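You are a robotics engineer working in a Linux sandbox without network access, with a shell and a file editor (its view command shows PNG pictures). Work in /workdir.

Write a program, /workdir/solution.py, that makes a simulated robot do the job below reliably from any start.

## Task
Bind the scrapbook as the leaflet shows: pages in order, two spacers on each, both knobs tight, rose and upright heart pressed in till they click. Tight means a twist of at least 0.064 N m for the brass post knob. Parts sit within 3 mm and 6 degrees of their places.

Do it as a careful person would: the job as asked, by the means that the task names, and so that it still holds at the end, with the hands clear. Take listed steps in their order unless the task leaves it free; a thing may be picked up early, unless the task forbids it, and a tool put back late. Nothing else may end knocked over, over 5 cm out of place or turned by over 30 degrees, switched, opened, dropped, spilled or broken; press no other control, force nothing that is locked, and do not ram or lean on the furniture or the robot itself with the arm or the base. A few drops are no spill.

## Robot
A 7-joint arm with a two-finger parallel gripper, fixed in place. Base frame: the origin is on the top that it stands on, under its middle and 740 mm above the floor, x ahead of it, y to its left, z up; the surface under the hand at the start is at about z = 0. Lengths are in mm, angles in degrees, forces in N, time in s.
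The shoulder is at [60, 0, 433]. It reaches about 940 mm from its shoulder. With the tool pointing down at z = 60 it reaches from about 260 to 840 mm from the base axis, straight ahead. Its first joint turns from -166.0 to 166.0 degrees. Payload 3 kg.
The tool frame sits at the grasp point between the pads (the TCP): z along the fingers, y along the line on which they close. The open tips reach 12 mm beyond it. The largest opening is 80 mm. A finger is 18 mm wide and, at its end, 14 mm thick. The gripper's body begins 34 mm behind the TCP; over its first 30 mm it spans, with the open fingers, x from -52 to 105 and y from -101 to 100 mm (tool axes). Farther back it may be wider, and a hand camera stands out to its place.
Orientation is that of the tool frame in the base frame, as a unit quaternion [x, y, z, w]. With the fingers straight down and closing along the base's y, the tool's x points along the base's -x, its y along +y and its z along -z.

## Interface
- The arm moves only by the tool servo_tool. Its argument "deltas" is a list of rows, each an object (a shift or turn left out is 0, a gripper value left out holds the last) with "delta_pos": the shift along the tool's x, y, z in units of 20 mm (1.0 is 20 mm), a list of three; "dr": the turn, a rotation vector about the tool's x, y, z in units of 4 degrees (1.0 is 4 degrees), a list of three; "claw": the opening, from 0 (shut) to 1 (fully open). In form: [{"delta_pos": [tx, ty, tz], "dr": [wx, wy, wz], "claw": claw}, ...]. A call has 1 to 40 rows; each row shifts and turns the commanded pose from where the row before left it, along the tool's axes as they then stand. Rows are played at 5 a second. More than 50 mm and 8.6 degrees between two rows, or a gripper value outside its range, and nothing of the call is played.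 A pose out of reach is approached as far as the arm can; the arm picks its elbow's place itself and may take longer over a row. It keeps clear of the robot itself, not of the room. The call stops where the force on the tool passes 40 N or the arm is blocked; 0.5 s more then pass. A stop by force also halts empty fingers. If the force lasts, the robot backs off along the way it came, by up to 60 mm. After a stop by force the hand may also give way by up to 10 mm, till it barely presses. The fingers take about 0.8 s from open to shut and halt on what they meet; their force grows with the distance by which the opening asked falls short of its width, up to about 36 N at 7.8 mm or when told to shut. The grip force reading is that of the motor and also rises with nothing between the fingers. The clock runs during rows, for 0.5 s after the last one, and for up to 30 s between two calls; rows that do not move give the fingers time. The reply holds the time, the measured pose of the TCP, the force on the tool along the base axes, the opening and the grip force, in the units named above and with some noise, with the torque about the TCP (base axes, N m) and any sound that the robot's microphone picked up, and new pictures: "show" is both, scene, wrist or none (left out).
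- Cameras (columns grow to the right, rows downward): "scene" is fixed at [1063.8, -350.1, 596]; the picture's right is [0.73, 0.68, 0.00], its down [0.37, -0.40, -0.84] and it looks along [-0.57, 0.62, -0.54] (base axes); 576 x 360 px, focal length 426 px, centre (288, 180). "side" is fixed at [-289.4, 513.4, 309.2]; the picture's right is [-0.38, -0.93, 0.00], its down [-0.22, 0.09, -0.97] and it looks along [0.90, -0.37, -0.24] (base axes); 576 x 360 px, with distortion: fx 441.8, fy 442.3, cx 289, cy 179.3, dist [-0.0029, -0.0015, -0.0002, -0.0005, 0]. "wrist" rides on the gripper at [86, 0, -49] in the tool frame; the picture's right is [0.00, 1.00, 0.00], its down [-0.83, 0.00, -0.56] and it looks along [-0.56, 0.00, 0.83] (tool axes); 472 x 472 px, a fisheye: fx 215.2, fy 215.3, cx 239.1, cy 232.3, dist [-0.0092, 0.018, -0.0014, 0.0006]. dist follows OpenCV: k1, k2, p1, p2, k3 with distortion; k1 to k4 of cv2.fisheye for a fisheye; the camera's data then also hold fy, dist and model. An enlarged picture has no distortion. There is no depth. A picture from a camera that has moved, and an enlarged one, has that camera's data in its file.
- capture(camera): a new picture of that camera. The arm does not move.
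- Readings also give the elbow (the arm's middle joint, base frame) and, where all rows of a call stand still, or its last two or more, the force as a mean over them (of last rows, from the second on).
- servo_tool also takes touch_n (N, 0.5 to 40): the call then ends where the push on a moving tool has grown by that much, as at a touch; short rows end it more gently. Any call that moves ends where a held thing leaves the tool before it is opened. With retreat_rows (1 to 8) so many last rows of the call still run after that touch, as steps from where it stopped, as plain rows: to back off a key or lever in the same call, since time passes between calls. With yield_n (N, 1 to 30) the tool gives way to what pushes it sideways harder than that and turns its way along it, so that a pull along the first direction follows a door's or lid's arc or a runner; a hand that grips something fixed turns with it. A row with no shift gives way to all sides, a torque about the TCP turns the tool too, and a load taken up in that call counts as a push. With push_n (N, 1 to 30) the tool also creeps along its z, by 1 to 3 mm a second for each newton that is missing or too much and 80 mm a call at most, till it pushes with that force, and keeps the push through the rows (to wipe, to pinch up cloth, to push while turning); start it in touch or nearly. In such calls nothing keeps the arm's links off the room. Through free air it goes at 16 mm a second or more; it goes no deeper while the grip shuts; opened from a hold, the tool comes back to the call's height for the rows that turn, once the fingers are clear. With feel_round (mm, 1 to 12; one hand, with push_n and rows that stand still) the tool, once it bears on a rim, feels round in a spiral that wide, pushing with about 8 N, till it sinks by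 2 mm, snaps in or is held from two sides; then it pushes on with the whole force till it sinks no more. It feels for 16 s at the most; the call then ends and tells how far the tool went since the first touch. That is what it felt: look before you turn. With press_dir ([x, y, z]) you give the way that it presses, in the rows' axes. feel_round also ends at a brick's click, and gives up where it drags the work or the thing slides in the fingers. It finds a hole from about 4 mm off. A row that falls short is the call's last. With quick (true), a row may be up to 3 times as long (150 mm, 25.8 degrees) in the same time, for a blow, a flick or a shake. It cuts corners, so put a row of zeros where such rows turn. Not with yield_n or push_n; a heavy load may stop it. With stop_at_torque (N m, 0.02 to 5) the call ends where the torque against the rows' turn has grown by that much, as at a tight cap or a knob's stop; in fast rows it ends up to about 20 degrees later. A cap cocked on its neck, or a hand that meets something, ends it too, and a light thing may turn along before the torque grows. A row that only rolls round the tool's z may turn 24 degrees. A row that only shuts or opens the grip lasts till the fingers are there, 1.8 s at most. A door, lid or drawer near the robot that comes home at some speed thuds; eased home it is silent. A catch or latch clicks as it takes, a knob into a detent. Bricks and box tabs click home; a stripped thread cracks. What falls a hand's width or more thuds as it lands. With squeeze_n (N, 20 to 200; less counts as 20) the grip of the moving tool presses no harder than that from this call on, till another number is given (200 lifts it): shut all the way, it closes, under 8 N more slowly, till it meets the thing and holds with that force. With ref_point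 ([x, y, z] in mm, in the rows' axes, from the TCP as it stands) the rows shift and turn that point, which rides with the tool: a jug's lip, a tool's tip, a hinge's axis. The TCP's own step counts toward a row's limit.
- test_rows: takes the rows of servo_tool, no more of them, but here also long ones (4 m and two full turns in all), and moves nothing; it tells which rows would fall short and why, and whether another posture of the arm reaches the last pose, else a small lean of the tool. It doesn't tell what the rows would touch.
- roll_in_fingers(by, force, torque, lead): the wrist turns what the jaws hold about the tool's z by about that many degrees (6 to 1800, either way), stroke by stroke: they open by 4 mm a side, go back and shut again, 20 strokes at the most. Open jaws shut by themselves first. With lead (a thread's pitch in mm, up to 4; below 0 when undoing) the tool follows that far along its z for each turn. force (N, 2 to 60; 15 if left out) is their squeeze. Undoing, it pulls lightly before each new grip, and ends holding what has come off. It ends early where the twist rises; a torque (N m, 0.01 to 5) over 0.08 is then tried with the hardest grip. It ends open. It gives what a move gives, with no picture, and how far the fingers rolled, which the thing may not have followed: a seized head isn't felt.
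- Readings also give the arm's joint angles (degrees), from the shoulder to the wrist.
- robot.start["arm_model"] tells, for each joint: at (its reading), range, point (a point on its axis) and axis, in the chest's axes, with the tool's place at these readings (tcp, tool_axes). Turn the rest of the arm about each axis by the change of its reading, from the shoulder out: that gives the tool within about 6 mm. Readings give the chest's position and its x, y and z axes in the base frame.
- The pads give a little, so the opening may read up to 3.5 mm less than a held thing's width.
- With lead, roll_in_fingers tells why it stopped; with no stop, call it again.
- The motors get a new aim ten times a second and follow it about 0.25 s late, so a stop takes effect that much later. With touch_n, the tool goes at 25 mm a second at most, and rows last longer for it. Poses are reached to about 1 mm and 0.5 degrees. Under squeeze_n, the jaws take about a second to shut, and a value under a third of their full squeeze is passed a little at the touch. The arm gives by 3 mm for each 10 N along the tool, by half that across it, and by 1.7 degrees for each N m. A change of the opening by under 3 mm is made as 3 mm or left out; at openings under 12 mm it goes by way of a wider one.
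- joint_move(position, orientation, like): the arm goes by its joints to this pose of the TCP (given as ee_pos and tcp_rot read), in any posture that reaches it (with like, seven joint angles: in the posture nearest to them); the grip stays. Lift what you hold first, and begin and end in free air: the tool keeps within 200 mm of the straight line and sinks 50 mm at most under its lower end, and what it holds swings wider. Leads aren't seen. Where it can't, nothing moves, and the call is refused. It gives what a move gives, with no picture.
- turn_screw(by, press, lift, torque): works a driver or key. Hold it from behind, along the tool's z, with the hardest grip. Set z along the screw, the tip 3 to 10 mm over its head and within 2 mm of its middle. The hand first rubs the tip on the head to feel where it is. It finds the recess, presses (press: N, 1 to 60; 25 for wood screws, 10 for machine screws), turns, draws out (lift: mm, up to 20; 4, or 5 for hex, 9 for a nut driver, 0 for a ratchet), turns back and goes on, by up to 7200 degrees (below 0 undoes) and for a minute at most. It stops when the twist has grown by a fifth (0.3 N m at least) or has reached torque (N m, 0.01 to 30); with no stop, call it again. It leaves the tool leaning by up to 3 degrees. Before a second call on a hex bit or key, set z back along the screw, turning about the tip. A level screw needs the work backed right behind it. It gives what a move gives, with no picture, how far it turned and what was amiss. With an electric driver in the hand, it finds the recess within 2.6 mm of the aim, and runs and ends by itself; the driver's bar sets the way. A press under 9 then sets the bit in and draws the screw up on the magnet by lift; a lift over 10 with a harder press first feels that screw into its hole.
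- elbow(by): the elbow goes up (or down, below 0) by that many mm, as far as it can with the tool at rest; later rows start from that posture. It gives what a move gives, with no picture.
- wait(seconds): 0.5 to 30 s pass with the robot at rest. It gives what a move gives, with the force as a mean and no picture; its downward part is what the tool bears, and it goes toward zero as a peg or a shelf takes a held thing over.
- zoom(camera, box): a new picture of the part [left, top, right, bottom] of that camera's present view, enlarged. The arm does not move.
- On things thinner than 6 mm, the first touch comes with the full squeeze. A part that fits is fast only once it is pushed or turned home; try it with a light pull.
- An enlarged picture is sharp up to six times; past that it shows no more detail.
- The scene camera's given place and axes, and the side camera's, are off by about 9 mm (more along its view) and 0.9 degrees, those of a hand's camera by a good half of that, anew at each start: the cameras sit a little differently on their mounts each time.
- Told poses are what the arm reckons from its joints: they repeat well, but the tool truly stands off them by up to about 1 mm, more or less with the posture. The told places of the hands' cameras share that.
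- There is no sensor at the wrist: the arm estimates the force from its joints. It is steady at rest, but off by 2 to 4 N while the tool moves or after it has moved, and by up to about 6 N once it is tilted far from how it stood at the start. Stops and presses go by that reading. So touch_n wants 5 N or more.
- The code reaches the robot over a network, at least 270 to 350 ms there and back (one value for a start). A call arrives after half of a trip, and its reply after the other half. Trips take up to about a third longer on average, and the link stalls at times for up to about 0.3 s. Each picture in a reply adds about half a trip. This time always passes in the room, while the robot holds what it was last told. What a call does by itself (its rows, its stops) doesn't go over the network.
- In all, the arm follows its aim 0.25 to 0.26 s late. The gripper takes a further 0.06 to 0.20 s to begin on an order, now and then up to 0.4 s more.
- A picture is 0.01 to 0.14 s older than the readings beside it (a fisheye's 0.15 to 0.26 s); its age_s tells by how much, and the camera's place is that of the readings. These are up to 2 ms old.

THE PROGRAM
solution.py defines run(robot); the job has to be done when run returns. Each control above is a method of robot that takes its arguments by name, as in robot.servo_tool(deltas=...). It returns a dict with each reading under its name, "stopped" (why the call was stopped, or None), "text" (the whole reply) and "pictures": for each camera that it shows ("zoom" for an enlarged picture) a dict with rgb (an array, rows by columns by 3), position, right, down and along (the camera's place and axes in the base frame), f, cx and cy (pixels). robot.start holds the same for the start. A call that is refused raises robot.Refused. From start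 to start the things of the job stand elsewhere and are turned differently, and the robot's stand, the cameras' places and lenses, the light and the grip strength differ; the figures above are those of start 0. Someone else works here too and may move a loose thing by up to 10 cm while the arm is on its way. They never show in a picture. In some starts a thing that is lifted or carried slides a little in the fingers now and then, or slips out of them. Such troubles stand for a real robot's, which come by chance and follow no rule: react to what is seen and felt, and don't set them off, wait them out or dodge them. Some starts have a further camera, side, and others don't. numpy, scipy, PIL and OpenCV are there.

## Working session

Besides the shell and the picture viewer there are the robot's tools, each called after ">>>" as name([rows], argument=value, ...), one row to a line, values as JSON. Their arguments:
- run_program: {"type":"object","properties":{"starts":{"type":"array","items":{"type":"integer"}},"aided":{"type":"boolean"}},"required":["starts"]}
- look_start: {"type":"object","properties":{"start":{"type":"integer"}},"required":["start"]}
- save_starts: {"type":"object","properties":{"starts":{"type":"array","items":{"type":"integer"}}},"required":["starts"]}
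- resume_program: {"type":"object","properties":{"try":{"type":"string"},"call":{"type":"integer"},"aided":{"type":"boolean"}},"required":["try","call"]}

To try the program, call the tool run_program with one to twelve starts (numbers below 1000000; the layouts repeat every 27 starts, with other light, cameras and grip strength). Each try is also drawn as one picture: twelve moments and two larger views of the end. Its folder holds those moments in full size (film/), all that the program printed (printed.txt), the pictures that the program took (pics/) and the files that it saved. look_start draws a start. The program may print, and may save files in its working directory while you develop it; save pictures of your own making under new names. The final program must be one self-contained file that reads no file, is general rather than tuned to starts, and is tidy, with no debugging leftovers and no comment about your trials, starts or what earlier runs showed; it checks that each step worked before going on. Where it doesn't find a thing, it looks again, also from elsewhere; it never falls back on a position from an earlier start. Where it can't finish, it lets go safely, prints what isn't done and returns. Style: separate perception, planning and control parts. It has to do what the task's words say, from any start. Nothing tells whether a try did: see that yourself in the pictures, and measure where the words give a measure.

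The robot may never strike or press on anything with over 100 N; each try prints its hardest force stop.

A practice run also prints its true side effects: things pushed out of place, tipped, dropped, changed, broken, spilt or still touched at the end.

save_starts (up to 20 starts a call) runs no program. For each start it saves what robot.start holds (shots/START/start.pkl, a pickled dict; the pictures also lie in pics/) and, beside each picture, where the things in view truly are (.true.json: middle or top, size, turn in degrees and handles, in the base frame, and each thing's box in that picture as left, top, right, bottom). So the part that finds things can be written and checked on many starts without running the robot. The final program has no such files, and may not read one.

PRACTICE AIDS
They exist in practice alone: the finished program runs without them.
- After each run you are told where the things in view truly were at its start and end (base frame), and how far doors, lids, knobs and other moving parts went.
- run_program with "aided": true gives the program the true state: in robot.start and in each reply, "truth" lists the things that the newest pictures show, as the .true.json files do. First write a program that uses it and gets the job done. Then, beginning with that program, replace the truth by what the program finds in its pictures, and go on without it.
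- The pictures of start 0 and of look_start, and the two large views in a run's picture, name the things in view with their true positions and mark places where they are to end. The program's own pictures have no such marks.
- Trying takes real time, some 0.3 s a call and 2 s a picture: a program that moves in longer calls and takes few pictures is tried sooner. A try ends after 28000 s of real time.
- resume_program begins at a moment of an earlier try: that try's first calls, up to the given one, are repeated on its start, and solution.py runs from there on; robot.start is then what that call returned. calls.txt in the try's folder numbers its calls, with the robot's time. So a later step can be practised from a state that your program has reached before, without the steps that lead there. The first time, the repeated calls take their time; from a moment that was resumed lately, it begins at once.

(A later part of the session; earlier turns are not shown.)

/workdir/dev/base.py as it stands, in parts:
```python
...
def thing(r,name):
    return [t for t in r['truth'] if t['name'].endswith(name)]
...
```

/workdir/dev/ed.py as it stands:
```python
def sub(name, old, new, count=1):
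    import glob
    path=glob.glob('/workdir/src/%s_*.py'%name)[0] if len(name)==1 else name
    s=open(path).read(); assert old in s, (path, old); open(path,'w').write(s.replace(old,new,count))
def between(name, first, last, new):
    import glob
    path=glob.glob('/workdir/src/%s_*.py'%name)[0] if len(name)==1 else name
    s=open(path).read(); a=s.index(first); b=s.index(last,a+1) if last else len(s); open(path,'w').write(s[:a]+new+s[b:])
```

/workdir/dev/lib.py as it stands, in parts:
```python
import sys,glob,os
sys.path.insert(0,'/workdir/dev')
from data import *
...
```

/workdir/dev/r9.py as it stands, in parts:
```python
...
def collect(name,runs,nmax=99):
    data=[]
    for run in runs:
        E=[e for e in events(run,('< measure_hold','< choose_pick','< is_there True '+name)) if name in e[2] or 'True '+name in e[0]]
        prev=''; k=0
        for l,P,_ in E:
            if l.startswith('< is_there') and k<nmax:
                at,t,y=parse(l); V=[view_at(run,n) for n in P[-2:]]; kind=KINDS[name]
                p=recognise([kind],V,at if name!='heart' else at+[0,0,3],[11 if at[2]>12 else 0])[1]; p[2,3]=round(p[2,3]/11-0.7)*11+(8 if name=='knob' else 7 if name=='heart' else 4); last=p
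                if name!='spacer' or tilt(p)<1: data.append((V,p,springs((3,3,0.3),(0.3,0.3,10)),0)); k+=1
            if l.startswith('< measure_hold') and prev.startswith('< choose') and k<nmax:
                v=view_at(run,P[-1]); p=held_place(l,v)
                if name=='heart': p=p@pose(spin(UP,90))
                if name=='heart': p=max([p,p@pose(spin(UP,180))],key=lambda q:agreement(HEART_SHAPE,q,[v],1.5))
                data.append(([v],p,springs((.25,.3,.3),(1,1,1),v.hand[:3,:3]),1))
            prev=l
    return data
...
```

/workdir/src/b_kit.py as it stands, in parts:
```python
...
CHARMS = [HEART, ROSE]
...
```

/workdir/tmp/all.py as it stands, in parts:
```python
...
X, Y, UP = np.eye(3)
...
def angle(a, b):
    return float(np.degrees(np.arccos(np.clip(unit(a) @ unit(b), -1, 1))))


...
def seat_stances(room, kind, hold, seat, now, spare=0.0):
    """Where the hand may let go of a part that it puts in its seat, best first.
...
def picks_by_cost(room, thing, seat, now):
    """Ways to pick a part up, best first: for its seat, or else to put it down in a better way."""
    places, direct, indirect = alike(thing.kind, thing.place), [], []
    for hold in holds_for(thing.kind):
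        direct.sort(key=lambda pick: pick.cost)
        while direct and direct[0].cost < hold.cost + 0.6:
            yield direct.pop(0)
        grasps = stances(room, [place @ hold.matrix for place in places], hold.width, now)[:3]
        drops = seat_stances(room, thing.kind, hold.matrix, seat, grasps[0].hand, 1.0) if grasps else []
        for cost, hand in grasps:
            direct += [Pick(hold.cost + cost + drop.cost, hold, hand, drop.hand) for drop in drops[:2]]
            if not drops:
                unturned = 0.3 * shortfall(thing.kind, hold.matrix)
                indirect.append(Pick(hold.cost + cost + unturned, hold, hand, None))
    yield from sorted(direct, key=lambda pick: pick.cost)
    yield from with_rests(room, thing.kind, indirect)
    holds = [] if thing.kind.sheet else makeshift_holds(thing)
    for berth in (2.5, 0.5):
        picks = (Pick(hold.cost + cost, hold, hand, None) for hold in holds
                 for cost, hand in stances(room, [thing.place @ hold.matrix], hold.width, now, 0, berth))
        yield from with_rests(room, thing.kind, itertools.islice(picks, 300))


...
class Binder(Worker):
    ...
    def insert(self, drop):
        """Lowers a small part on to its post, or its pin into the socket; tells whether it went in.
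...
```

```bash
cd /workdir; grep -h "choose_pick" runs/018_*/log.txt runs/024_*/log.txt runs/02[0-3]_*/log.txt | sed 's/part at //; s/z-axis //' | grep -v "p-\?0 tw.* p-\?0 tw" | awk '{print}' | cut -c1-170 | grep -v "p-7 tw2.*p-26" | sed 's/< choose_pick //' | head -70
```

```text
cost 3.0 w16 [0.0, -0.0, 10.5] [-7.0, -0.0] grasp [377.8, 324.0, 25.1] h-76 p-7 tw241 drop [471.0, 172.1, 45.5] h-105 p-7 tw235 (1.4s)
cost 7.8 w66 [-70.17, -0.0, 44.35] [-20.0, -0.0] grasp [829.8, 286.6, 28.9] h-124 p-20 tw219 drop [489.3, 143.5, 40.7] h-135 p-20 tw211 
cost 3.0 w16 [0.0, -0.0, 10.5] [-7.0, -0.0] grasp [748.8, 152.8, 25.4] h149 p-7 tw135 drop [565.2, 181.4, 45.6] h165 p-7 tw144 
cost 0.5 w66 [-60.0, -0.0, 15.6] [0.0, -0.0] grasp [389.2, -187.6, 26.3] h75 p7 tw109 drop [504.2, 158.4, 69.8] h-135 p0 tw205 
cost 5.6 w16 [-0.0, -0.0, 10.5] [-14.0, -0.0] grasp [402.1, 197.0, 15.9] h-52 p45 tw257 drop [526.8, 218.1, 70.8] h-90 p-14 tw250 (1.1s)
cost 2.4 w24 [-3.5, 0.0, 11.28] [25.0, 0.0] grasp [436.5, -41.8, 27.1] h117 p-17 tw115 drop [517.3, 144.4, 91.6] h-46 p25 tw287 
cost 4.4 w16 [6.0, -0.0, 9.2] [-7.0, -0.0] grasp [275.7, 293.6, 14.3] h-84 p-7 tw225 drop [524.0, 126.1, 46.7] h-120 p-7 tw227 (3.0s)
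cost 2.9 w16 [0.0, -0.0, 10.5] [-7.0, -0.0] grasp [426.2, 271.0, 25.9] h-117 p-7 tw208 drop [520.7, 65.3, 45.9] h-150 p-7 tw203 (1.0s)
cost 3.6 w66 [-60.0, -0.0, 15.6] [0.0, -0.0] grasp [837.7, -6.0, 24.5] h-140 p-5 tw222 drop [581.7, 94.1, 49.2] h0 p0 tw350 
cost 8.5 w16 [6.0, -0.0, 9.2] [-73.0, -0.0] grasp [483.4, 289.3, 18.5] h-92 p-15 tw239 drop [538.7, -82.1, 19.4] h-150 p-25 tw228 
cost 6.6 w66 [38.07, -0.0, 51.72] [37.0, -0.0] grasp [863.4, 215.2, 29.5] h38 p37 tw387 drop [583.2, 94.1, 72.8] h-180 p37 tw172 
cost 11.5 w16 [3.0, -0.0, 12.0] [-55.0, -0.0] grasp [392.0, 294.2, 15.8] h96 p35 tw69 drop [516.1, 60.2, 71.5] h-135 p-55 tw236 
cost 2.7 w24 [-3.5, 0.0, 11.28] [25.0, 0.0] grasp [756.2, 208.3, 27.6] h-99 p-16 tw249 drop [582.1, 112.8, 91.9] h90 p25 tw87 
cost 1.9 w33 [2.15, -0.0, 9.95] [7.0, -0.0] grasp [678.0, 178.4, 30.2] h180 p-16 tw160 drop [584.1, 78.4, 90.0] h120 p7 tw114 
cost 4.3 w66 [42.13, -0.0, 46.89] [31.0, 0.0] grasp [220.8, 132.9, 29.4] h-180 p31 tw154 drop [482.9, 145.0, 62.2] h-180 p31 tw165 
cost 6.0 w16 [6.0, -0.0, 9.2] [73.0, -0.0] grasp [265.1, 345.2, 18.1] h-102 p-17 tw202 drop [512.7, -48.2, 15.3] h-150 p33 tw209 
cost 6.2 w16 [-3.0, -0.0, 9.2] [-46.0, -0.0] grasp [508.9, -50.9, 16.2] h-151 p44 tw207 drop [418.4, 109.3, 61.3] h-120 p-46 tw245 
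cost 5.2 w22 [-1.56, -0.0, 6.61] [46.0, -0.0] grasp [821.6, 225.5, 17.8] h7 p21 tw350 drop [523.8, -73.5, 15.3] h-30 p38 tw332 (1.2s)
cost 3.4 w24 [6.77, -0.0, 10.9] [-31.0, -0.0] grasp [663.5, 277.0, 26.6] h-70 p10 tw262 drop [482.9, 166.3, 91.7] h-89 p-31 tw263 
cost 1.2 w33 [0.0, -0.0, 10.0] [0.0, -0.0] grasp [612.5, 211.1, 28.0] h147 p33 tw134 drop [483.0, 132.7, 88.8] h120 p0 tw102 
cost 6.2 w46 [-9.85, -60.0, 15.61] [37.0, -0.0] grasp [838.7, 250.3, 29.7] h18 p37 tw361 drop [456.0, 362.2, 18.7] h-45 p37 tw259 
cost 2.2 w16 [0.0, -0.0, 9.2] [-7.0, -0.0] grasp [729.2, 125.3, 24.8] h154 p-7 tw142 drop [565.2, 181.0, 46.1] h165 p-7 tw144 
cost 7.9 w46 [5.28, -60.0, 24.74] [31.0, 0.0] grasp [275.1, -37.8, 29.6] h-177 p31 tw189 drop [491.9, 170.2, 52.2] h-45 p31 tw280 
cost 1.0 w66 [-60.0, -0.0, 15.6] [0.0, -0.0] grasp [368.9, -188.5, 24.8] h-49 p-1 tw349 drop [504.1, 158.0, 70.1] h-135 p0 tw205 
cost 1.5 w16 [0.0, -0.0, 9.2] [0.0, -0.0] grasp [565.8, 180.9, 71.9] h-53 p1 tw287 drop [566.3, 180.7, 70.1] h-60 p0 tw280 
cost 1.6 w22 [2.76, -0.0, 6.01] [-7.0, -0.0] grasp [442.6, 96.7, 25.8] h-135 p-7 tw213 drop [425.4, -100.0, 25.6] h-165 p-7 tw212 (2.8s)
MAKESHIFT cost 3.5 w22 [5.4, 2.79, 6.43] [-3.0, -35.4] grasp [502.8, -16.9, 25.7] h-40 p-4 tw323 drop [359.0, -36.7, 26.2] h-53 p-22 tw323 (3.3s)
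cost 1.3 w24 [-1.0, -0.0, 12.5] [-0.0, -0.0] grasp [366.4, -37.8, 28.2] h-165 p42 tw196 drop [520.0, 143.1, 89.2] h136 p0 tw119 
cost 9.1 w46 [-4.18, 60.0, 18.89] [-14.0, -0.0] grasp [867.4, 113.3, 27.8] h-177 p-14 tw175 drop [580.5, 186.0, 50.4] h-90 p-14 tw256 
cost 6.0 w66 [42.13, -0.0, 46.89] [31.0, 0.0] grasp [816.8, 318.3, 28.7] h42 p31 tw382 drop [580.8, 194.7, 72.4] h-180 p31 tw163 
cost 11.5 w16 [-6.0, -0.0, 12.0] [-64.0, -0.0] grasp [663.5, 389.9, 20.8] h96 p26 tw70 drop [372.7, 324.3, 27.1] h150 p-24 tw93 
MAKESHIFT cost 7.0 w21 [-4.86, 1.51, 7.89] [8.0, -0.1] grasp [694.1, 403.3, 14.7] h-85 p-8 tw245 drop [427.2, 311.1, 30.7] h-79 p-30 tw253 (11.4s)
cost 9.4 w24 [0.51, 0.0, 7.06] [20.0, 0.0] grasp [430.1, 210.6, 25.6] h130 p-20 tw91 drop [363.8, 226.5, 27.7] h120 p38 tw103 
cost 9.1 w24 [-2.47, -0.0, 6.27] [7.0, -0.0] grasp [384.2, 191.0, 24.6] h-90 p-7 tw243 drop [382.4, 184.1, 26.8] h-90 p-34 tw258 (1.5s)
cost 4.2 w66 [38.07, -0.0, 51.72] [37.0, -0.0] grasp [141.4, 327.9, 29.5] h-15 p37 tw249 drop [482.9, 195.1, 41.4] h-180 p37 tw161 
cost 2.3 w16 [0.0, -0.0, 9.2] [-7.0, -0.0] grasp [342.3, 369.9, 24.5] h-104 p-7 tw204 drop [420.8, 222.1, 45.8] h-120 p-7 tw210 
cost 2.2 w16 [0.0, -0.0, 9.2] [-7.0, -0.0] grasp [249.8, 365.6, 24.6] h-142 p-7 tw154 drop [420.3, 167.0, 45.8] h-180 p-7 tw154 
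cost 3.9 w66 [45.67, -0.0, 41.66] [25.0, 0.0] grasp [218.6, 183.1, 29.4] h-180 p26 tw144 drop [480.4, 195.1, 62.3] h-180 p25 tw159 
None 
cost 6.8 w16 [6.0, -0.0, 9.2] [73.0, -0.0] grasp [561.7, 392.9, 18.4] h-100 p-17 tw226 drop [699.4, 179.8, 26.4] h-90 p33 tw245 
cost 6.8 w16 [3.0, -0.0, 12.0] [55.0, -0.0] grasp [698.6, 168.8, 30.3] h-121 p-35 tw233 drop [411.4, 172.8, 71.3] h-30 p55 tw278 
cost 0.6 w22 [-0.24, -0.0, 6.01] [-7.0, -0.0] grasp [576.3, 164.9, 25.2] h-18 p-7 tw326 drop [612.8, 61.2, 14.0] h-30 p-7 tw325 (2.0s)
cost 2.7 w24 [2.91, -0.0, 11.9] [-14.0, -0.0] grasp [284.7, 318.6, 26.9] h164 p27 tw121 drop [481.4, 217.5, 90.9] h-89 p-14 tw249 
cost 4.8 w16 [-6.0, -0.0, 10.5] [-7.0, -0.0] grasp [376.0, 417.4, 25.0] h-54 p-7 tw255 drop [424.0, 266.3, 45.4] h-75 p-7 tw252 (1.8s)
cost 0.9 w66 [60.0, -0.0, 15.6] [-0.0, 0.0] grasp [782.1, 153.3, 26.1] h-23 p-3 tw327 drop [482.1, 245.3, 49.2] h-180 p0 tw150 
cost 2.9 w16 [-0.0, -0.0, 9.2] [7.0, -0.0] grasp [421.2, 168.1, 24.8] h90 p7 tw69 drop [422.7, 216.3, 49.4] h120 p7 tw93 (1.2s)
cost 3.8 w66 [54.19, -0.0, 38.54] [20.0, 0.0] grasp [736.9, 398.4, 28.9] h-5 p20 tw321 drop [486.2, 245.3, 72.1] h-180 p20 tw154 
MAKESHIFT cost 11.6 w25 [-5.02, 0.36, 3.68] [46.8, -9.5] grasp [600.8, 438.4, 17.4] h90 p23 tw57 drop [658.0, 215.7, 28.3] h117 p50 tw110 (6.5s)
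cost 4.1 w24 [-4.0, 0.0, 6.5] [90.0, 0.0] grasp [655.8, 221.5, 27.0] h125 p-0 tw104 drop [611.3, 40.2, 15.3] h90 p49 tw102 
cost 2.2 w24 [-0.53, -0.0, 12.23] [-7.0, -0.0] grasp [610.5, 50.2, 17.2] h-91 p34 tw252 drop [482.0, 264.2, 90.1] h-90 p-7 tw240 
cost 12.1 w16 [-6.0, -0.0, 10.5] [-55.0, -0.0] grasp [665.5, 389.1, 19.2] h96 p35 tw72 drop [518.6, 155.3, 67.9] h-105 p-55 tw256 
cost 6.7 w16 [6.0, -0.0, 9.2] [73.0, -0.0] grasp [561.4, 393.0, 18.4] h-99 p-17 tw227 drop [507.2, 26.9, 15.4] h-120 p33 tw226 
cost 2.0 w16 [-3.0, -0.0, 9.2] [7.0, -0.0] grasp [252.0, 366.7, 24.6] h25 p7 tw320 drop [423.1, 166.5, 70.1] h-15 p7 tw318 
cost 1.9 w16 [3.0, -0.0, 9.2] [-7.0, -0.0] grasp [342.7, 372.9, 24.8] h-108 p-7 tw201 drop [422.6, 168.3, 70.1] h-135 p-7 tw201 
cost 0.0 w66 [60.0, -0.0, 15.6] [-0.0, 0.0] grasp [483.9, 193.1, 58.3] h179 p32 tw158 drop [483.5, 193.8, 38.3] h180 p0 tw155 
cost 2.2 w16 [0.0, -0.0, 9.2] [-7.0, -0.0] grasp [342.4, 375.9, 24.2] h-104 p-7 tw205 drop [423.0, 221.0, 45.5] h-120 p-7 tw210 
cost 2.9 w16 [0.0, -0.0, 10.5] [-7.0, -0.0] grasp [450.6, 425.7, 25.9] h-88 p-7 tw226 drop [471.3, 216.8, 46.2] h-105 p-7 tw230 (1.1s)
cost 1.3 w66 [60.0, -0.0, 15.6] [-0.0, 0.0] grasp [800.2, 153.5, 25.9] h-136 p-5 tw214 drop [531.6, 246.1, 49.4] h-180 p0 tw152 
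None (9.7s)
None (13.1s)
None (9.8s)
None (8.5s)
None (8.4s)
None (11.4s)
None (9.2s)
cost 9.6 w46 [-6.27, 60.0, 21.09] [-20.0, -0.0] grasp [865.0, 113.3, 27.6] h-177 p-20 tw174 drop [581.9, 181.6, 50.8] h-90 p-20 tw258 
MAKESHIFT cost 8.0 w22 [-2.23, 3.08, 7.17] [12.8, -37.1] grasp [582.0, 326.8, 24.7] h-120 p-4 tw209 drop [282.3, 297.8, 24.5] h-96 p-4 tw212 (5.1s)
cost 2.5 w24 [2.91, -0.0, 11.9] [-14.0, -0.0] grasp [285.7, 298.5, 26.5] h150 p27 tw111 drop [481.3, 216.0, 88.8] h-90 p-14 tw249 
None 
MAKESHIFT cost 12.4 w25 [-5.06, 0.3, 5.01] [47.1, -9.7] grasp [601.8, 437.6, 18.3] h90 p23 tw57 drop [569.4, 63.8, 16.7] h88 p50 tw99 (6.0s)
```

```bash
cd /workdir; cat src/e_find.py
```

```text
def match_patches(plan, patches, count, barred=None, core=None, hue_weight=3.0):
    """The level poses at which coloured patches fit a plan best, best first, with their scores.

    The core, if any, is a part of the drawing that has to fit by itself as well.
    """
    middle = patches[0][0].mean(0)
    half = int(np.linalg.norm(patches[0][0] - middle, axis=1).max() / plan.step) + 1
    emphasis = np.float32([1, hue_weight, hue_weight])
    picture = cv2.copyMakeBorder(plan.tones * emphasis, *[half] * 4, cv2.BORDER_REPLICATE)
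    picture -= picture.mean((0, 1))
    picture += np.random.default_rng(0).normal(0, 0.03, picture.shape).astype(np.float32)

    def draw(polygons, turn):
        drawing = np.zeros((2 * half + 1, 2 * half + 1, 3), np.float32)
        for corners, value in polygons:
            cells = ((corners - middle) @ spin(UP, turn).T)[:, :2] / plan.step + half
            cv2.fillConvexPoly(drawing, np.int32(8 * cells), np.float64(value).tolist(), shift=3)
        return drawing

    zones = [[corners for corners, _ in patches]] + ([] if core is None else [[core]])
    found = []
    for turn in range(0, 360, 12):
        drawing = draw([(corners, tones(colour) * emphasis) for corners, colour in patches], turn)
        masks = [draw([(corners, (1, 1, 1)) for corners in zone], turn) for zone in zones]
        scores = np.mean([np.nan_to_num(cv2.matchTemplate(picture, drawing, cv2.TM_CCOEFF_NORMED,
                                                          mask=mask)) for mask in masks], axis=0)
        scores[~plan.seen if barred is None else barred | ~plan.seen] = -1
        row, column = np.unravel_index(np.argmax(scores), scores.shape)
        centred = level_pose(plan.point(column, row), yaw(plan.frame) + turn)
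        found.append((float(scores[row, column]), centred @ pose(at=-middle)))
    return sorted(found, key=lambda match: -match[0])[:count]


def best_fit(shape, starts, views, reaches, stiffness=LOOSE, tied=False):
    """The best of the fits from several starting poses, and its agreement with the views."""
    places = [fit(shape, start, views, reaches, stiffness, start if tied else None) for start in starts]
    return max(((place, agreement(shape, place, views)) for place in places), key=lambda one: one[1])


def find_book(view):
    """The book's rough pose in a wide view from high up, or None."""
    plan = Plan([view], pose(at=(0, 0, MAT_TOP + 4)), (100, 900), (-750, 750), 5)
    score, place = match_patches(plan, BOOK_PATCHES, 1, core=AROUND_JIG)[0]
    return raised(place, -4) if score > 0.4 else None


def sharpen_book(book, view):
    """The book's pose in a nearer view, given a rough one, and its agreement with the view."""
    plan = Plan([view], raised(book, 6), (-130, 230), (-160, 160), 2.5)
    matches = match_patches(plan, [(AROUND_JIG, BROWN), *BOOK_PATCHES[2:]], 4)
    return best_fit(BOOK_SHAPE, [raised(place, -6) for _, place in matches], [view],
                    (7, 6, 5, 4, 3, 2, 2), springs((20, 20, 15), (1, 1, 15)), tied=True)


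def find_leaflet(book, views):
    """The leaflet stands behind the mat; this finds just where."""
    starts = [book @ pose(at=(48 + x, y, -MAT_TOP)) for x in (-14, 0, 14) for y in range(190, 260, 8)]
    return best_fit(LEAFLET_SHAPE, starts, views, (10, 6, 4, 2), springs((20, 20, 0.1), (0.1, 0.1, 3)),
                    tied=True)


def nearest_views(views, point, count):
    seeing = [view for view in views if view.sees(point[None])[0]]
    return sorted(seeing, key=lambda view: view.pixel_size(point))[:count]


def sheet_by_colour(place, views):
    """Which sheet lies at a pose, told by the colour of its face beside that of its spine."""
    def hue(x0, x1):
        points = apply(place, lattice(x0, x1, -40, 40, PAGE_THICK, 4))
        seen = [view.tones_at(points[None])[0][view.sees(points)] for view in views]
        return np.median(np.vstack([np.zeros((1, 3)), *seen]), axis=0)[1:]

    shift = (hue(20, 31) + hue(90, 104)) / 2 - hue(-8, 12)
    return min(SHEETS, key=lambda kind: np.linalg.norm(
        shift - (tones(kind.patches[0][1]) - tones(BEIGE))[1:]))


def find_sheet(kind, plan, views, barred, last_seen):
    """The pose of a page or of the cover, first by its colours and then by its edges, or None."""
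    best, best_score = None, 0.4
    if kind is FRONT_COVER:  # it has no colour of its own, but is lighter than all that it lies on
        matches = match_patches(plan, [(rectangle(*JIG, 0), BROWN), *kind.patches], 5, barred, hue_weight=0.5)
    else:
        matches = match_patches(plan, kind.patches, 5, barred)
    guesses = [[raised(start, -4), raised(start, -12)] for likeness, start in matches if likeness > 0.4]
    for starts in guesses + [[place] for place in last_seen]:
        near = nearest_views(views, apply(starts[0], kind.middle), 2)
        place, score = best_fit(kind.shape, starts, near, (8, 6, 5, 4, 3, 2, 2), springs(8, 3))
        if score > best_score and sheet_by_colour(place, near) is kind:
            best, best_score = place, score
    return best


def find_fallen_sheet(kind, book, views):
    """The pose of a sheet that lies on the book or leans on it, or None."""
    about, starts = pose(at=kind.middle), []
    tips = [np.eye(3)] + [spin(axis, lean) for lean in (16, 32) for axis in ring(1, 0, 6)]
    for height in (20, 38, 56, 74):
        plan = Plan(views[:1], raised(book, height), (-130, 230), (-150, 150), 3)
        starts += [start @ about @ pose(tip) @ np.linalg.inv(about)
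                   for _, start in match_patches(plan, kind.patches, 2) for tip in tips]
    places = [fit(kind.shape, start, views, (12, 10, 8, 6, 4, 3, 2), springs(10, 10)) for start in starts]
    places = [place for place in places if sheet_by_colour(place, views) is kind]
    places.sort(key=lambda place: -support(kind.shape, place, views, 1.0)[0])
    if places:
        place, _ = best_fit(kind.shape, places[:4], views, (3, *FINE))
        return place if is_there(kind, place, views) else None


Cue = namedtuple('Cue', 'blend radius threshold height')
CUES = {'red': Cue((0, 0, 1), 15, 0.3, 18), 'yellow': Cue((0, 1, 0), 9, 0.15, 10),
        'light': Cue((1, 1 / 3, 2 / 3), 8, 0.15, 6)}


def spot_small_parts(plan, eye, solids, stands):
    """Cue, place and strength of each small blob that stands out from the mat or the table."""
    spots = []
    hidden = plan.shadow(solids, eye, 2.5) | ~plan.seen
    behind_stands = plan.shadow(stands, eye, 1.5)
    for cue, (blend, radius, threshold, _) in CUES.items():
        tone = plan.tones @ np.float32(blend)
        free = np.float32(~hidden & ~behind_stands if cue == 'light' else ~hidden)
        total, share = (cv2.GaussianBlur(layer, (0, 0), 14 / plan.step) for layer in (tone * free, free))
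        tone = np.where(free, tone, total / (share + 1e-6)).astype(np.float32)
        tone = cv2.GaussianBlur(tone, (0, 0), 1 / plan.step)
        tone = cv2.morphologyEx(tone, cv2.MORPH_CLOSE, disc(6 / plan.step))  # fills holes and dark seams
        rise = cv2.morphologyEx(tone, cv2.MORPH_TOPHAT, disc(1.7 * radius / plan.step)) * free
        kernel = np.float32(disc(radius / plan.step))
        strength = cv2.filter2D(np.minimum(rise, 3 * threshold), -1, kernel / kernel.sum())
        strength = cv2.GaussianBlur(strength, (0, 0), 2 / plan.step) / threshold
        peaks = (strength > 1) & (strength == cv2.dilate(strength, disc(1.2 * radius / plan.step)))
        for row, column in np.argwhere(peaks):
            point = plan.point(column, row)
            inner, outer = (np.percentile(tone[plan.around(point, share * radius)], 70)
                            for share in (0.7, 1.7))
            new = all(np.linalg.norm(point - other) > CUES[name].radius + 3 for name, other, _ in spots)
            if new and inner - outer > 0.4 * threshold:
                spots.append((cue, point, float(strength[row, column])))
    return spots


def spot_by_parallax(views, frame, extent, solids):
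    """Places on a printed, flat face where the views differ, so that something stands up from it."""
    x0, x1, y0, y1 = extent
    plans = [Plan([view], frame, (x0 + 1, x1 - 1), (y0 + 1, y1 - 1), 0.7) for view in views]
    frees = [plan.seen & ~plan.shadow(solids, view.eye, 2) for plan, view in zip(plans, views)]
    total, pairs = 0, 0
    for a, b in itertools.combinations(range(len(views)), 2):
        free = np.float32(frees[a] & frees[b])
        change = (plans[a].tones - plans[b].tones) * free[..., None]
        sheen = cv2.GaussianBlur(change, (0, 0), 12) / (cv2.GaussianBlur(free, (0, 0), 12)[..., None] + 1e-6)
        total += cv2.morphologyEx(np.linalg.norm(change - sheen, axis=2) * free, cv2.MORPH_OPEN, disc(1))
        pairs += free
    strength = cv2.GaussianBlur(np.minimum(total / np.maximum(pairs, 1), 0.4), (0, 0), 7)
    peaks = np.argwhere((strength > 0.17) & (strength == cv2.dilate(strength, disc(12))))
    peaks = sorted(peaks, key=lambda peak: -strength[tuple(peak)])
    return [plans[0].point(column, row) for row, column in peaks[:4]]


def resting_poses(kind, leans, eye, point, floors):
    """Ways in which a small part could lie on one of the floors, behind a spot seen from the eye."""
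    for lean, towards in leans:
        tipped = spin(spin(UP, towards) @ Y, lean)
        for turn, floor in itertools.product(range(0, 360, 30), floors):
            axes = spin(UP, turn) @ tipped
            middle = at_height(point, eye, floor - ((kind.points - kind.middle) @ axes[2]).min())
            if kind in (SPACER, KNOB) and lean % 180 == 0:  # turning changes nothing: try beside it
                middle = middle + turn / 60 * spin(UP, 4.6 * turn)[:, 0]
            yield pose(axes, middle - axes @ kind.middle)


FINE = (2, 1.5, 1, 1, 0.6, 0.6)
AT_REST = springs((10, 10, 0.1), (0.1, 0.1, 40))


def recognise(kinds, views, point, floors):
    """Which of the kinds lies at a spot of the first view, and how.

    Resting by itself is likelier than leaning, and nothing sinks into the floor.
    """
    results = []
    for kind, resting in itertools.product(kinds, (True, False)):
        leans, stiffness = (kind.rests, AT_REST) if resting else (kind.rests + kind.leans, LOOSE)
        places = [fit(kind.shape, start, views, (4, 3, 2), stiffness)
                  for start in resting_poses(kind, leans, views[0].eye, point, floors)]
        places.sort(key=lambda place: -agreement(kind.shape, place, views, 1.0))
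        for place in places[:6]:
            place = fit(kind.shape, place, views, FINE, stiffness)
            sunk = max(0, min(floors) - 1 - apply(place, kind.points)[:, 2].min())
            results.append((agreement(kind.shape, place, views) + (resting - sunk) / 10, kind, place))
    return max(results, key=lambda result: result[0])[1:]


def recognise_near(kinds, views, point, floors, thorough):
    """The part that lies at a spot, or None; a thorough search also starts beside the spot."""
    for start in [point, *(point + ring(5, 0, 5) if thorough else ())]:
        kind, place = recognise(kinds, views, start, floors)
        if is_there(kind, place, views):
            return Thing(kind, place)
    return None


def measure_hold(kind, expected, view):
    """The hand's pose in the frame of the part that it holds, and how well the view agrees.

    One view tells little about depth, so a part is taken to have kept its place across the
    fingers unless the view clearly says otherwise.
    """
    def merit(place):
        hits, count = support(kind.shape, place, [view])
        return hits - 0.3 * count

    place, axes = view.hand @ np.linalg.inv(expected), view.hand[:3, :3]
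    kept, free = springs((0.3, 1, 2), (4, 6, 4), axes), springs((3, 1, 3), (4, 8, 4), axes)
    best = fit(kind.shape, place, [view], (2.5, *FINE), free if kind.sheet else kept, place)
    slips = [np.zeros(6)]
    if agreement(kind.shape, best, [view]) < 0.68:
        slips += [np.r_[axes @ (x, 0, z), axes[:, 1] * np.radians(swing)]
                  for x in (-4, 0, 4) for z in (-3, 0, 3, 6) for swing in (-24, -12, -4, 4, 12, 24)]
    about = pose(at=kind.middle)
    starts = [moved(place @ about, slip) @ np.linalg.inv(about) for slip in slips]
    other = max((fit(kind.shape, start, [view], (3, *FINE), free, start) for start in starts), key=merit)
    sideways = np.linalg.norm(np.cross(other[:3, 3] - place[:3, 3], unit(view.eye - place[:3, 3])))
    telling = sideways > 0.9 or apart(other, place)[1] > 5 or len(slips) > 1
    best = other if telling and merit(other) > merit(best) + 0.15 * abs(merit(best)) + 2 else best
    return np.linalg.inv(best) @ view.hand, agreement(kind.shape, best, [view])


class Thing:
    """A part. One with a strength was only spotted from afar, and may be of a like kind."""

    def __init__(self, kind, place, strength=None):
        self.kind, self.place, self.strength = kind, place, strength
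        self.rough, self.tries = strength is not None, 0

    @property
    def middle(self):
        return apply(self.place, self.kind.middle)

    @property
    def solids(self):
        if self.rough:
            radius = self.kind.radius + 2
            return [self.middle + lathe((radius, -radius), (radius, 0.5 * radius), (4, radius))]
        return [apply(self.place, solid) for solid in self.kind.solids]


class Scene:
    """Where the book, the leaflet and the loose parts are, and what is on the book already."""

    def __init__(self, book):
        self.book, self.loose, self.built = book, [], [Thing(BACK_COVER, book)]
        self.leaflet = book @ pose(at=(48, MAT[3], -MAT_TOP))

    def on_board(self, *solids):
        return [apply(self.book, solid) for solid in solids]

    def stands(self):
        return self.on_board(*(apply(stand, STAND_BODY) for stand in STANDS))

    def large_solids(self):
        """All that stands on the mat or the table and is no small loose part."""
        face = apply(self.leaflet, LEAFLET_FACE)
        things = self.built + [thing for thing in self.loose if thing.kind.sheet]
        return [*self.on_board(slab(JIG, 0, 6.2), *POSTS, BEYOND_BOARD),
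                np.vstack([face, face * [1, 1, 0]]), ROBOT_STAND,
                *(solid for thing in things for solid in thing.solids)]

    def solids(self):
        small = [solid for thing in self.loose if not thing.kind.sheet for solid in thing.solids]
        return [*self.on_board(slab(MAT, -MAT_TOP, 0)), *self.large_solids(), *self.stands(), *small]

    def floors(self, point, around):
        """The heights of what a part near a point may rest on: mat, table, or the hole of a stand."""
        x, y, _ = apply(np.linalg.inv(self.book), point)
        inside = min(x - MAT[0], MAT[1] - x, y - MAT[2], MAT[3] - y)
        near_stand = any(level_distance((x, y), stand[:2, 3]) < around for stand in STANDS)
        levels = ((0, inside > -around), (-MAT_TOP, inside < around), (6, near_stand))
        return [self.book[2, 3] + level for level, possible in levels if possible]

    def spots(self, view, plan):
        """Rough things for the small parts that a view shows on a plan."""
        things = []
        for cue, point, strength in spot_small_parts(plan, view.eye, self.large_solids(), self.stands()):
            kind = next(kind for kind in SMALL_PARTS if kind.cue == cue)
            middle = at_height(point, view.eye, self.floors(point, 0)[0] + CUES[cue].height)
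            things.append(Thing(kind, pose(at=middle - kind.middle), strength))
        return things

    def take_stock(self, views):
        """Finds the leaflet and the loose parts in wide views."""
        leaflet, score = find_leaflet(self.book, views)
        self.leaflet = leaflet if score > 0.5 else self.leaflet
        frame = raised(self.book, 4)
        plan = Plan(views, frame, *AREA, 3.5)
        earlier, self.loose = self.loose, []
        for kind in SHEETS:
            if all(thing.kind is not kind for thing in self.built):
                barred = plan.shadow(self.large_solids(), frame[:3, 3] + 1e5 * UP, 10)
                place = find_sheet(kind, plan, views, barred,
                                   [thing.place for thing in earlier if thing.kind is kind])
                self.loose += [] if place is None else [Thing(kind, place)]
        self.spot_all(views)

    def spot_all(self, views):
        """Adds the small parts that wide views show, each as the nearest view has it."""
        spotted = [(view.pixel_size(thing.middle), view, thing) for view in views
                   for thing in self.spots(view, Plan([view], raised(self.book, 4), *AREA, 1.5))]
        for _, view, thing in sorted(spotted, key=lambda one: one[0]):
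            new = all(level_distance(thing.middle, other.middle) > 13 for other in self.loose)
            trusted = nearest_views(views, thing.middle, 2 if thing.strength > 1.5 else 1)
            self.loose += [thing] if new and view in trusted else []

    def identify(self, thing, views):
        """Works out from close views just how a part lies, and any small ones right next to it."""
        if thing.kind.sheet:
            starts = [raised(thing.place, rise) for rise in (0, -5, 5)]
            place, _ = best_fit(thing.kind.shape, starts, views, (6, 4, 3, *FINE))
            self.loose.remove(thing)
            if is_there(thing.kind, place, views) and sheet_by_colour(place, views) is thing.kind:
                self.loose.append(Thing(thing.kind, place))
            return
        if not thing.rough:
            place = fit(thing.kind.shape, thing.place, views, FINE, AT_REST)
            if is_there(thing.kind, place, views):
                thing.place = place
                return
        near = [other for other in self.loose if level_distance(other.middle, thing.middle) < 40]
        self.loose = [other for other in self.loose if other.kind.sheet or other not in near]
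        plan = Plan(views[:1], pose(at=thing.middle), (-70, 70), (-70, 70), 1)
        for spot in sorted(self.spots(views[0], plan), key=lambda one: -one.strength):
            off = level_distance(spot.middle, thing.middle)
            if off < 46 and self.is_new(spot):
                kinds = [kind for kind in SMALL_PARTS if kind.cue == spot.kind.cue]
                found = recognise_near(kinds, views, spot.middle, self.floors(spot.middle, 10), off < 15)
                spot.tries = int(off < 15) + thing.tries
                if found is None and spot.strength > 1.3 or found is not None and self.is_new(found):
                    self.loose.append(found or spot)

    def forget_near(self, point):
        self.loose = [thing for thing in self.loose if np.linalg.norm(thing.middle - point) > 7]

    def is_new(self, thing):
        return all(np.linalg.norm(thing.middle - other.middle) > 10
                   for other in self.loose + self.built if not other.kind.sheet)

    def search_sheet(self, base, kind, views):
        """Adds to the loose parts those of a kind that lie on a sheet; tells whether there are any."""
        block, count = base.kind.solids[0], len(self.loose)
        faces = [raised(base.place, level) for level in (block[:, 2].min(), block[:, 2].max())]
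        standing = self.on_board(*POSTS) + [solid for thing in self.built if not thing.kind.sheet
                                            for solid in thing.solids if solid[0, 2] > base.place[2, 3]]
        if kind is SPACER:
            points = (spot_by_parallax(views, faces[0], PAGE, [*standing, apply(base.place, block)])
                      + spot_by_parallax(views, faces[1], BLOCK, standing))
        else:
            plans = [(Plan([view], faces[1], (-25, 120), (-58, 58), 1), view.eye) for view in views[:2]]
            points = [point for plan, eye in plans
                      for cue, point, _ in spot_small_parts(plan, eye, standing, []) if cue == kind.cue]
        for point in points:
            over = apply(np.linalg.inv(base.place), point) * [1, 1, 0]
            if self.is_new(Thing(kind, pose(at=point))):
                floors = [apply(face, over)[2] for face in faces]
                found = recognise_near([kind], views, point + 4 * UP, floors, True)
                self.loose += [found] if found is not None and self.is_new(found) else []
        return len(self.loose) > count

    @property
    def top_sheet(self):
        return [thing for thing in self.built if thing.kind.sheet][-1]

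    def seat(self, step):
        """Where a step's part belongs; the sockets are wherever the cover has come to lie."""
        if step.kind in CHARMS:
            return self.top_sheet.place @ pose(at=(*SOCKETS[step.name], COVER_THICK + BLOCK_THICK))
        return self.book @ step.seat

    def threaded_hole(self, place):
        """The middle of a sheet's hole through which a post runs, or None."""
        spots = [(0, y, 0) for _, y in POST_SIDES]
        for hole, post in itertools.product(apply(place, spots), apply(self.book, spots)):
            if level_distance(hole, post) < 4 and hole[2] < post[2] + POST_TOP:
                return hole
        return None

    def book_is_covered(self):
        middle = apply(self.book, (48, 0, 0))
        return any(thing.kind.sheet and thing.middle[2] > MAT_TOP + 12
                   and level_distance(thing.middle, middle) < 130 for thing in self.loose)

    def sight_stack(self, views):
        """The pose of the back cover with all that is on it, in the jig or out of it, or None."""
        top = self.top_sheet
        marks = turned(top.kind.shape.marks, np.linalg.inv(self.book) @ top.place)
        lowest = min(marks[:, 2].max() + 2, POST_TOP - 7)
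        posts = [np.maximum(post, (-99, -99, lowest)) for post in POSTS]
        starts = [self.book] + [self.book @ pose(at=point) for point in ring(7, 4, 8)]
        place, score = best_fit(Shape([marks], posts, GOLDEN, 1.5), starts, views, (8, 6, 4, 3, *FINE))
        posts = Shape([], posts, GOLDEN, 1.5)
        place = fit(posts, place, views, FINE, springs((1, 1, 0.1), (0.1, 0.1, 1)), place)
        return place if score > 0.45 and agreement(posts, place, views) > 0.35 else None

    def move_book(self, place):
        for thing in self.built:
            thing.place = place @ np.linalg.inv(self.book) @ thing.place
        self.book = place

    def sight_cover(self, views, play):
        """Measures how the cover lies on the posts, given about how far it may be off."""
        cover = self.top_sheet
        stiffness = springs((play, play, 0.3), (0.2, 0.2, play))
        place = fit(COVER_SHAPE, cover.place, views, (2.5, *FINE), stiffness, cover.place)
        if agreement(COVER_SHAPE, place, views) > 0.45:
            cover.place = level_pose(place[:3, 3], yaw(place))


def is_there(kind, place, views):
    """Whether the views bear out a part at a pose: all of them together, and each by itself."""
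    scores = [agreement(kind.shape, place, [view]) for view in views]
    return np.mean(scores) > 0.45 and min(scores) > 0.3


def centred(kind, place, hand):
    """The hand's pose in a part's frame, once the fingers have drawn the part into their middle."""
    hold = np.linalg.inv(place) @ hand
    across = (kind.solids[0] - hold[:3, 3]) @ hold[:3, 1]
    return shifted(hold, hold[:3, 1] * (across.min() + across.max()) / 2)


def find_on_seat(kind, seat, views):
    """The pose of a part that should be in its seat or just over it, and how well the views agree."""
    rises = {KNOB: (0, 3, 6), HEART: (0, 2), ROSE: (0, 2)}.get(kind, (0,))
    turns = {HEART: range(-24, 25, 12), ROSE: range(0, 360, 15)}.get(kind, (0,))
    starts = [seat @ level_pose((0, 0, rise), turn) for rise in rises for turn in turns]
    play = {HEART: 0.6, ROSE: 1.0}.get(kind, 0.3)
    stiffness = springs(2, 3) if kind.sheet else springs((play, play, 3), (7 * play, 7 * play, 10))
    return best_fit(kind.shape, starts, views, (3, *FINE), stiffness, tied=True)


def is_home(kind, place, seat):
    """Whether a part sits in its seat, with something to spare."""
    turn = 0 if kind.round else abs(wrap(yaw(place) - yaw(seat)))
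    shift, lean = (3.0, 9.0) if kind in CHARMS else (1.8, 4.5)  # a charm's click tells more than its looks
    return apart(place, seat)[0] < shift and tilt(place) < lean and turn < 4
```

```bash
cd /workdir; cat > /tmp/e1.py <<'EOF'
import sys; sys.path.insert(0,'/workdir/dev')
from ed import *
sub('f','''        drops = seat_stances(room, thing.kind, hold.matrix, seat, grasps[0].hand, 1.0) if grasps else []
''','''        sure = grasps and angle(hold.matrix[:3, 2], -UP) < (40 if thing.kind in CHARMS else 57)
        drops = seat_stances(room, thing.kind, hold.matrix, seat, grasps[0].hand, 1.0) if sure else []
''')
EOF
python /tmp/e1.py; cat dev/rec.py; cd dev; python u21.py heart 180,0 1 & python u21.py spacer 90,0 > /tmp/k.txt; wait; cat /tmp/k.txt
```

```text
# ---- development wrapper
import pickle as _pickle, time as _time, sys as _sys, traceback as _tb
_LOG = [None]
def say(*a):
    print(*a, file=_LOG[0] or _sys.stdout, flush=True)
class Recorder:
    def __init__(self, robot):
        self._r, self.start, self.Refused = robot, robot.start, robot.Refused
        self._f = open('replies.pkl', 'wb'); _LOG[0] = open('log.txt', 'w'); self._n = 0; self._t0 = _time.time()
        _pickle.dump(('start', {}, robot.start), self._f)
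    def __getattr__(self, name):
        def call(**k):
            self._n += 1
            short = ' '.join('%s=%s' % (a, len(b) if a == 'deltas' else np.round(b, 2).tolist() if isinstance(b, list) else b) for a, b in k.items() if a != 'camera')
            try:
                r = getattr(self._r, name)(**k)
            except self.Refused as e:
                _pickle.dump((name, k, str(e)), self._f); say('  #%d' % self._n, name, short, 'REFUSED', e); raise
            _pickle.dump((name, k, r), self._f); self._f.flush()
            keep = [l for l in r['text'].split('\n') if not l.startswith(('chest', 'elbow', 'tcp_rot', 'joints allow', 'torque', 'grasp_f', 'truth', 'picture'))]
            text = ' ; '.join(keep).replace('ee_pos: ', '').replace('wrist_force: ', 'F').replace('joint angles: ', 'q').replace('width: ', 'w').replace('time: ', 't')
            say('  #%d w%d' % (self._n, _time.time() - self._t0), name.replace('servo_tool', 'go'), short, text[:420])
            return r
        return call
def _b(p):
    return 'None' if p is None else '%s t%.1f y%.1f' % (np.round(p[:3, 3], 1).tolist(), tilt(p), yaw(p))
def _h(p):
    return 'None' if p is None else '%s h%.0f p%.0f tw%.0f' % (np.round(p[:3, 3], 1).tolist(), heading_of(p), pitch_of(p), twist_of(p))
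def _inhand(h):
    p = np.linalg.inv(h)
    return 'part at %s z-axis %s' % (np.round(p[:3, 3], 2).tolist(), np.round(np.degrees(np.arcsin(np.clip(p[:2, 2], -1, 1))), 1).tolist())
def _spy(owner, name, after=None, before=None):
    f = owner[name] if isinstance(owner, dict) else getattr(owner, name)
    def g(*a, **k):
        if before: say('>', name, before(*a, **k))
        t = _time.process_time(); r = f(*a, **k); t = _time.process_time() - t
        if after: say('<', name, after(r, *a, **k), '(%.1fs)' % t if t > 1 else '')
        return r
    if isinstance(owner, dict): owner[name] = g
    else: setattr(owner, name, g)
_G = globals()
_spy(_G, 'find_book', lambda r, *a: _b(r))
_spy(_G, 'sharpen_book', lambda r, *a: '%s %.2f' % (_b(r[0]), r[1]))
_spy(Worker, 'measure_book', lambda r, s, b: '%s %s mount %s %s' % (r, _b(s.scene.book), np.round(s.arm.mount.error[:3, 3], 2), np.round(Rotation.from_matrix(s.arm.mount.error[:3, :3]).as_rotvec(degrees=True), 2)))
_spy(Scene, 'take_stock', lambda r, s, v: 'leaflet %s ' % _b(np.linalg.inv(s.book) @ s.leaflet) + '; '.join('%s %s %s' % (t.kind.name, np.round(t.middle).astype(int).tolist(), '%.1f' % t.strength if t.rough else 't%.0f' % tilt(t.place)) for t in s.loose))
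_spy(_G, 'recognise', lambda r, *a: '%s %s' % (r[0].name, _b(r[1])))
_spy(_G, 'is_there', lambda r, k, p, V: '%s %s %s %s' % (r, k.name, _b(p), [round(agreement(k.shape, p, [v]), 2) for v in V]))
_spy(Worker, 'choose_pick', lambda r, *a: 'None' if r is None else 'MAKESHIFT ' * r.hold.makeshift + 'cost %.1f w%d %s grasp %s drop %s' % (r.cost, r.hold.width, _inhand(r.hold.matrix), _h(r.grasp), _h(r.drop)))
_spy(_G, 'measure_hold', lambda r, k, e, v: '%s %.2f (expected %s) turn %.1f' % (_inhand(r[0]), r[1], _inhand(e), apart(r[0], e)[1]))
_spy(_G, 'find_on_seat', lambda r, k, s, v: '%s %.2f' % (_b(np.linalg.inv(s) @ r[0]), r[1]))
for _n in ('insert', 'thread'): _spy(Binder, _n, lambda r, s, d: '%s depth %.1f left %.1f' % (r, s.entry(d)[2, 3] - s.arm.hand[2, 3], s.arm.hand[2, 3] - d[2, 3]), lambda s, d: _h(d))
_spy(Scene, 'sight_cover', lambda r, s, v, p: '%s %.2f' % (_b(np.linalg.inv(s.book) @ s.top_sheet.place), agreement(COVER_SHAPE, s.top_sheet.place, v)))
_spy(_G, 'spot_by_parallax', lambda r, *a: np.round(r).tolist())
_spy(_G, 'find_fallen_sheet', lambda r, *a: _b(r))
def _snap(s, st):
    pack = lambda T: [(t.kind.name, t.place, t.strength, t.tries) for t in T]
    n = s.arm.robot._n
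    _pickle.dump(dict(step=st.name, book=s.scene.book, leaflet=s.scene.leaflet, loose=pack(s.scene.loose), built=pack(s.scene.built), error=s.arm.mount.error, aim=s.arm.aim, offset=s.arm.offset, lens=s.arm.mount.lens, surveys=s.surveys), open('state_%d.pkl' % n, 'wb'))
    return '======== %s (call %d)' % (st.name, n)
_spy(Binder, 'do', None, _snap)
for _n in ('press', 'straddle'): _spy(Binder, _n, None, lambda *a: '')
for _n in ('survey', 'recover', 'put_down', 'unwind', 'drag'): _spy(Worker, _n, None, lambda *a: '')
_print = print
def print(*a, **k):
    if 'file' not in k: _print('!!', *a, file=_LOG[0] or _sys.stdout, flush=True)
    if _LOG[0] or 'file' in k: _print(*a, **k)
def resumed(robot, path):
    d = _pickle.load(open(path, 'rb')); K = {k.name: k for k in SHEETS + SMALL_PARTS + [BACK_COVER]}
    start = dict(robot.start); start['pictures'] = {'wrist': d['lens']}; robot.start = start
    w = Binder(robot); w.arm.aim, w.arm.offset, w.arm.mount.error, w.surveys = d['aim'], d['offset'], d['error'], d['surveys']
    w.scene = S = Scene(d['book']); S.leaflet = d['leaflet']
    for name in ('loose', 'built'):
        for k, p, s, t in [q for q in d[name] if q[0] != 'back cover']:
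            getattr(S, name).append(Thing(K[k], p, s)); getattr(S, name)[-1].tries = t
    w.update_room(); steps = leaflet_steps()
    return w, steps[[s.name for s in steps].index(d['step']):]
_run = run
def run(robot):
    robot = Recorder(robot)
    try:
        _run(robot)
    except Exception:
        say(_tb.format_exc()); raise
    say('END')
_spy(Scene, 'sight_stack', lambda r, s, v: _b(None if r is None else np.linalg.inv(s.book) @ r))
_spy(Scene, 'threaded_hole', lambda r, s, p: str(r))
start1 r714 t180 (-25,54)>101 r699 t90 (-17,32)>42 r559 t45 direct 2.7 p-20 p25 2s
start4 r749 t180 (-14,53)>113 r455 t89 (-16,32)>42 r398 t45 direct 3.3 p25 p-20 2s
start5 r477 t180 (-25,50)>105 r502 t89 (-16,32)>42 r545 t45 direct 2.5 p-14 p31 1s
start6 r692 t180 (-20,50)>109 r543 t90 (-17,32)>42 r434 t45 direct 3.3 p-8 p37 1s
start7 r467 t180 (-20,52)>108 r402 t90 (-17,31)>42 r426 t45 direct 3.4 p25 p-20 1s
start8 r471 t180 (-25,50)>105 r540 t89 (-16,32)>42 r541 t45 direct 2.2 p-25 p20 2s
start10 r396 t180 (-25,50)>105 r426 t89 (-16,32)>42 r442 t45 direct 3.4 p25 p-20 2s
start11 r319 t180 (-25,54)>101 r340 t90 (17,50)>58 r369 t45 direct 3.3 p25 p-20 2s
start12 r495 t180 (-25,50)>105 r496 t89 (-16,32)>42 r496 t45 direct 2.5 p-20 p25 2s
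start13 r565 t180 (-20,52)>108 r451 t90 (-17,32)>42 r496 t45 (28,32)>42 r496 t45 (28,32)>42 r496 t45 (28,32)>42 r496 t45 (28,32)>42 r496 t45 (28,32)>42 4s
start14 r349 t180 (-7,52)>121 r355 t180 (-25,50)>105 r386 t89 (1,49)>42 r377 t45 direct 5.2 p14 p-31 4s
start15 r380 t180 (-14,53)>113 r366 t89 (43,-5)>42 r368 t45 direct 2.6 p25 p-20 2s
start16 r411 t180 (7,54)>133 r472 t180 (-20,50)>109 r514 t90 (-17,32)>42 r558 t45 direct 2.5 p-14 p31 3s
start17 r401 t180 (-25,46)>109 r370 t90 (17,49)>58 r310 t45 direct 4.4 p-20 p25 2s
start18 r314 t180 (-14,56)>109 r335 t90 (44,-4)>42 r373 t45 direct 2.7 p20 p-25 2s
start19 r488 t180 (-25,50)>105 r394 t89 (1,49)>42 r472 t45 direct 3.2 p38 p-7 2s
start1 r624 t90 (-26,40)>24 r560 t0 direct 1.6 p0 p0 2s
start4 r499 t90 (-26,48)>16 r543 t0 direct 1.6 p0 p0 2s
start5 r699 t90 (-26,48)>16 r645 t0 direct 1.6 p0 p0 2s
start6 r350 t90 (-26,48)>16 r413 t0 direct 1.7 p0 p0 1s
start7 r361 t90 (-26,48)>16 r378 t0 direct 1.6 p0 p0 2s
start8 r604 t90 (-26,48)>16 r537 t0 direct 1.7 p0 p0 2s
start10 r435 t90 (-26,48)>16 r477 t0 direct 1.6 p0 p0 1s
start11 r661 t90 (-26,48)>16 r530 t0 direct 1.6 p0 p0 1s
start12 r359 t90 (-26,48)>16 r349 t0 direct 1.6 p0 p0 1s
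start13 r601 t90 (-26,48)>16 r510 t0 direct 1.6 p0 p0 1s
start14 r625 t90 (-26,48)>16 r564 t0 direct 1.6 p0 p0 1s
start15 r592 t90 (-26,48)>16 r494 t0 direct 1.7 p0 p0 1s
start16 r658 t90 (-26,48)>16 r706 t0 direct 1.6 p0 p0 1s
start17 r641 t90 (-26,40)>24 r600 t0 direct 1.6 p0 p0 1s
start18 r319 t90 direct 8.4 p53 p-37 1s
start19 r410 t90 (-26,48)>16 r474 t0 direct 1.6 p0 p0 1s
```

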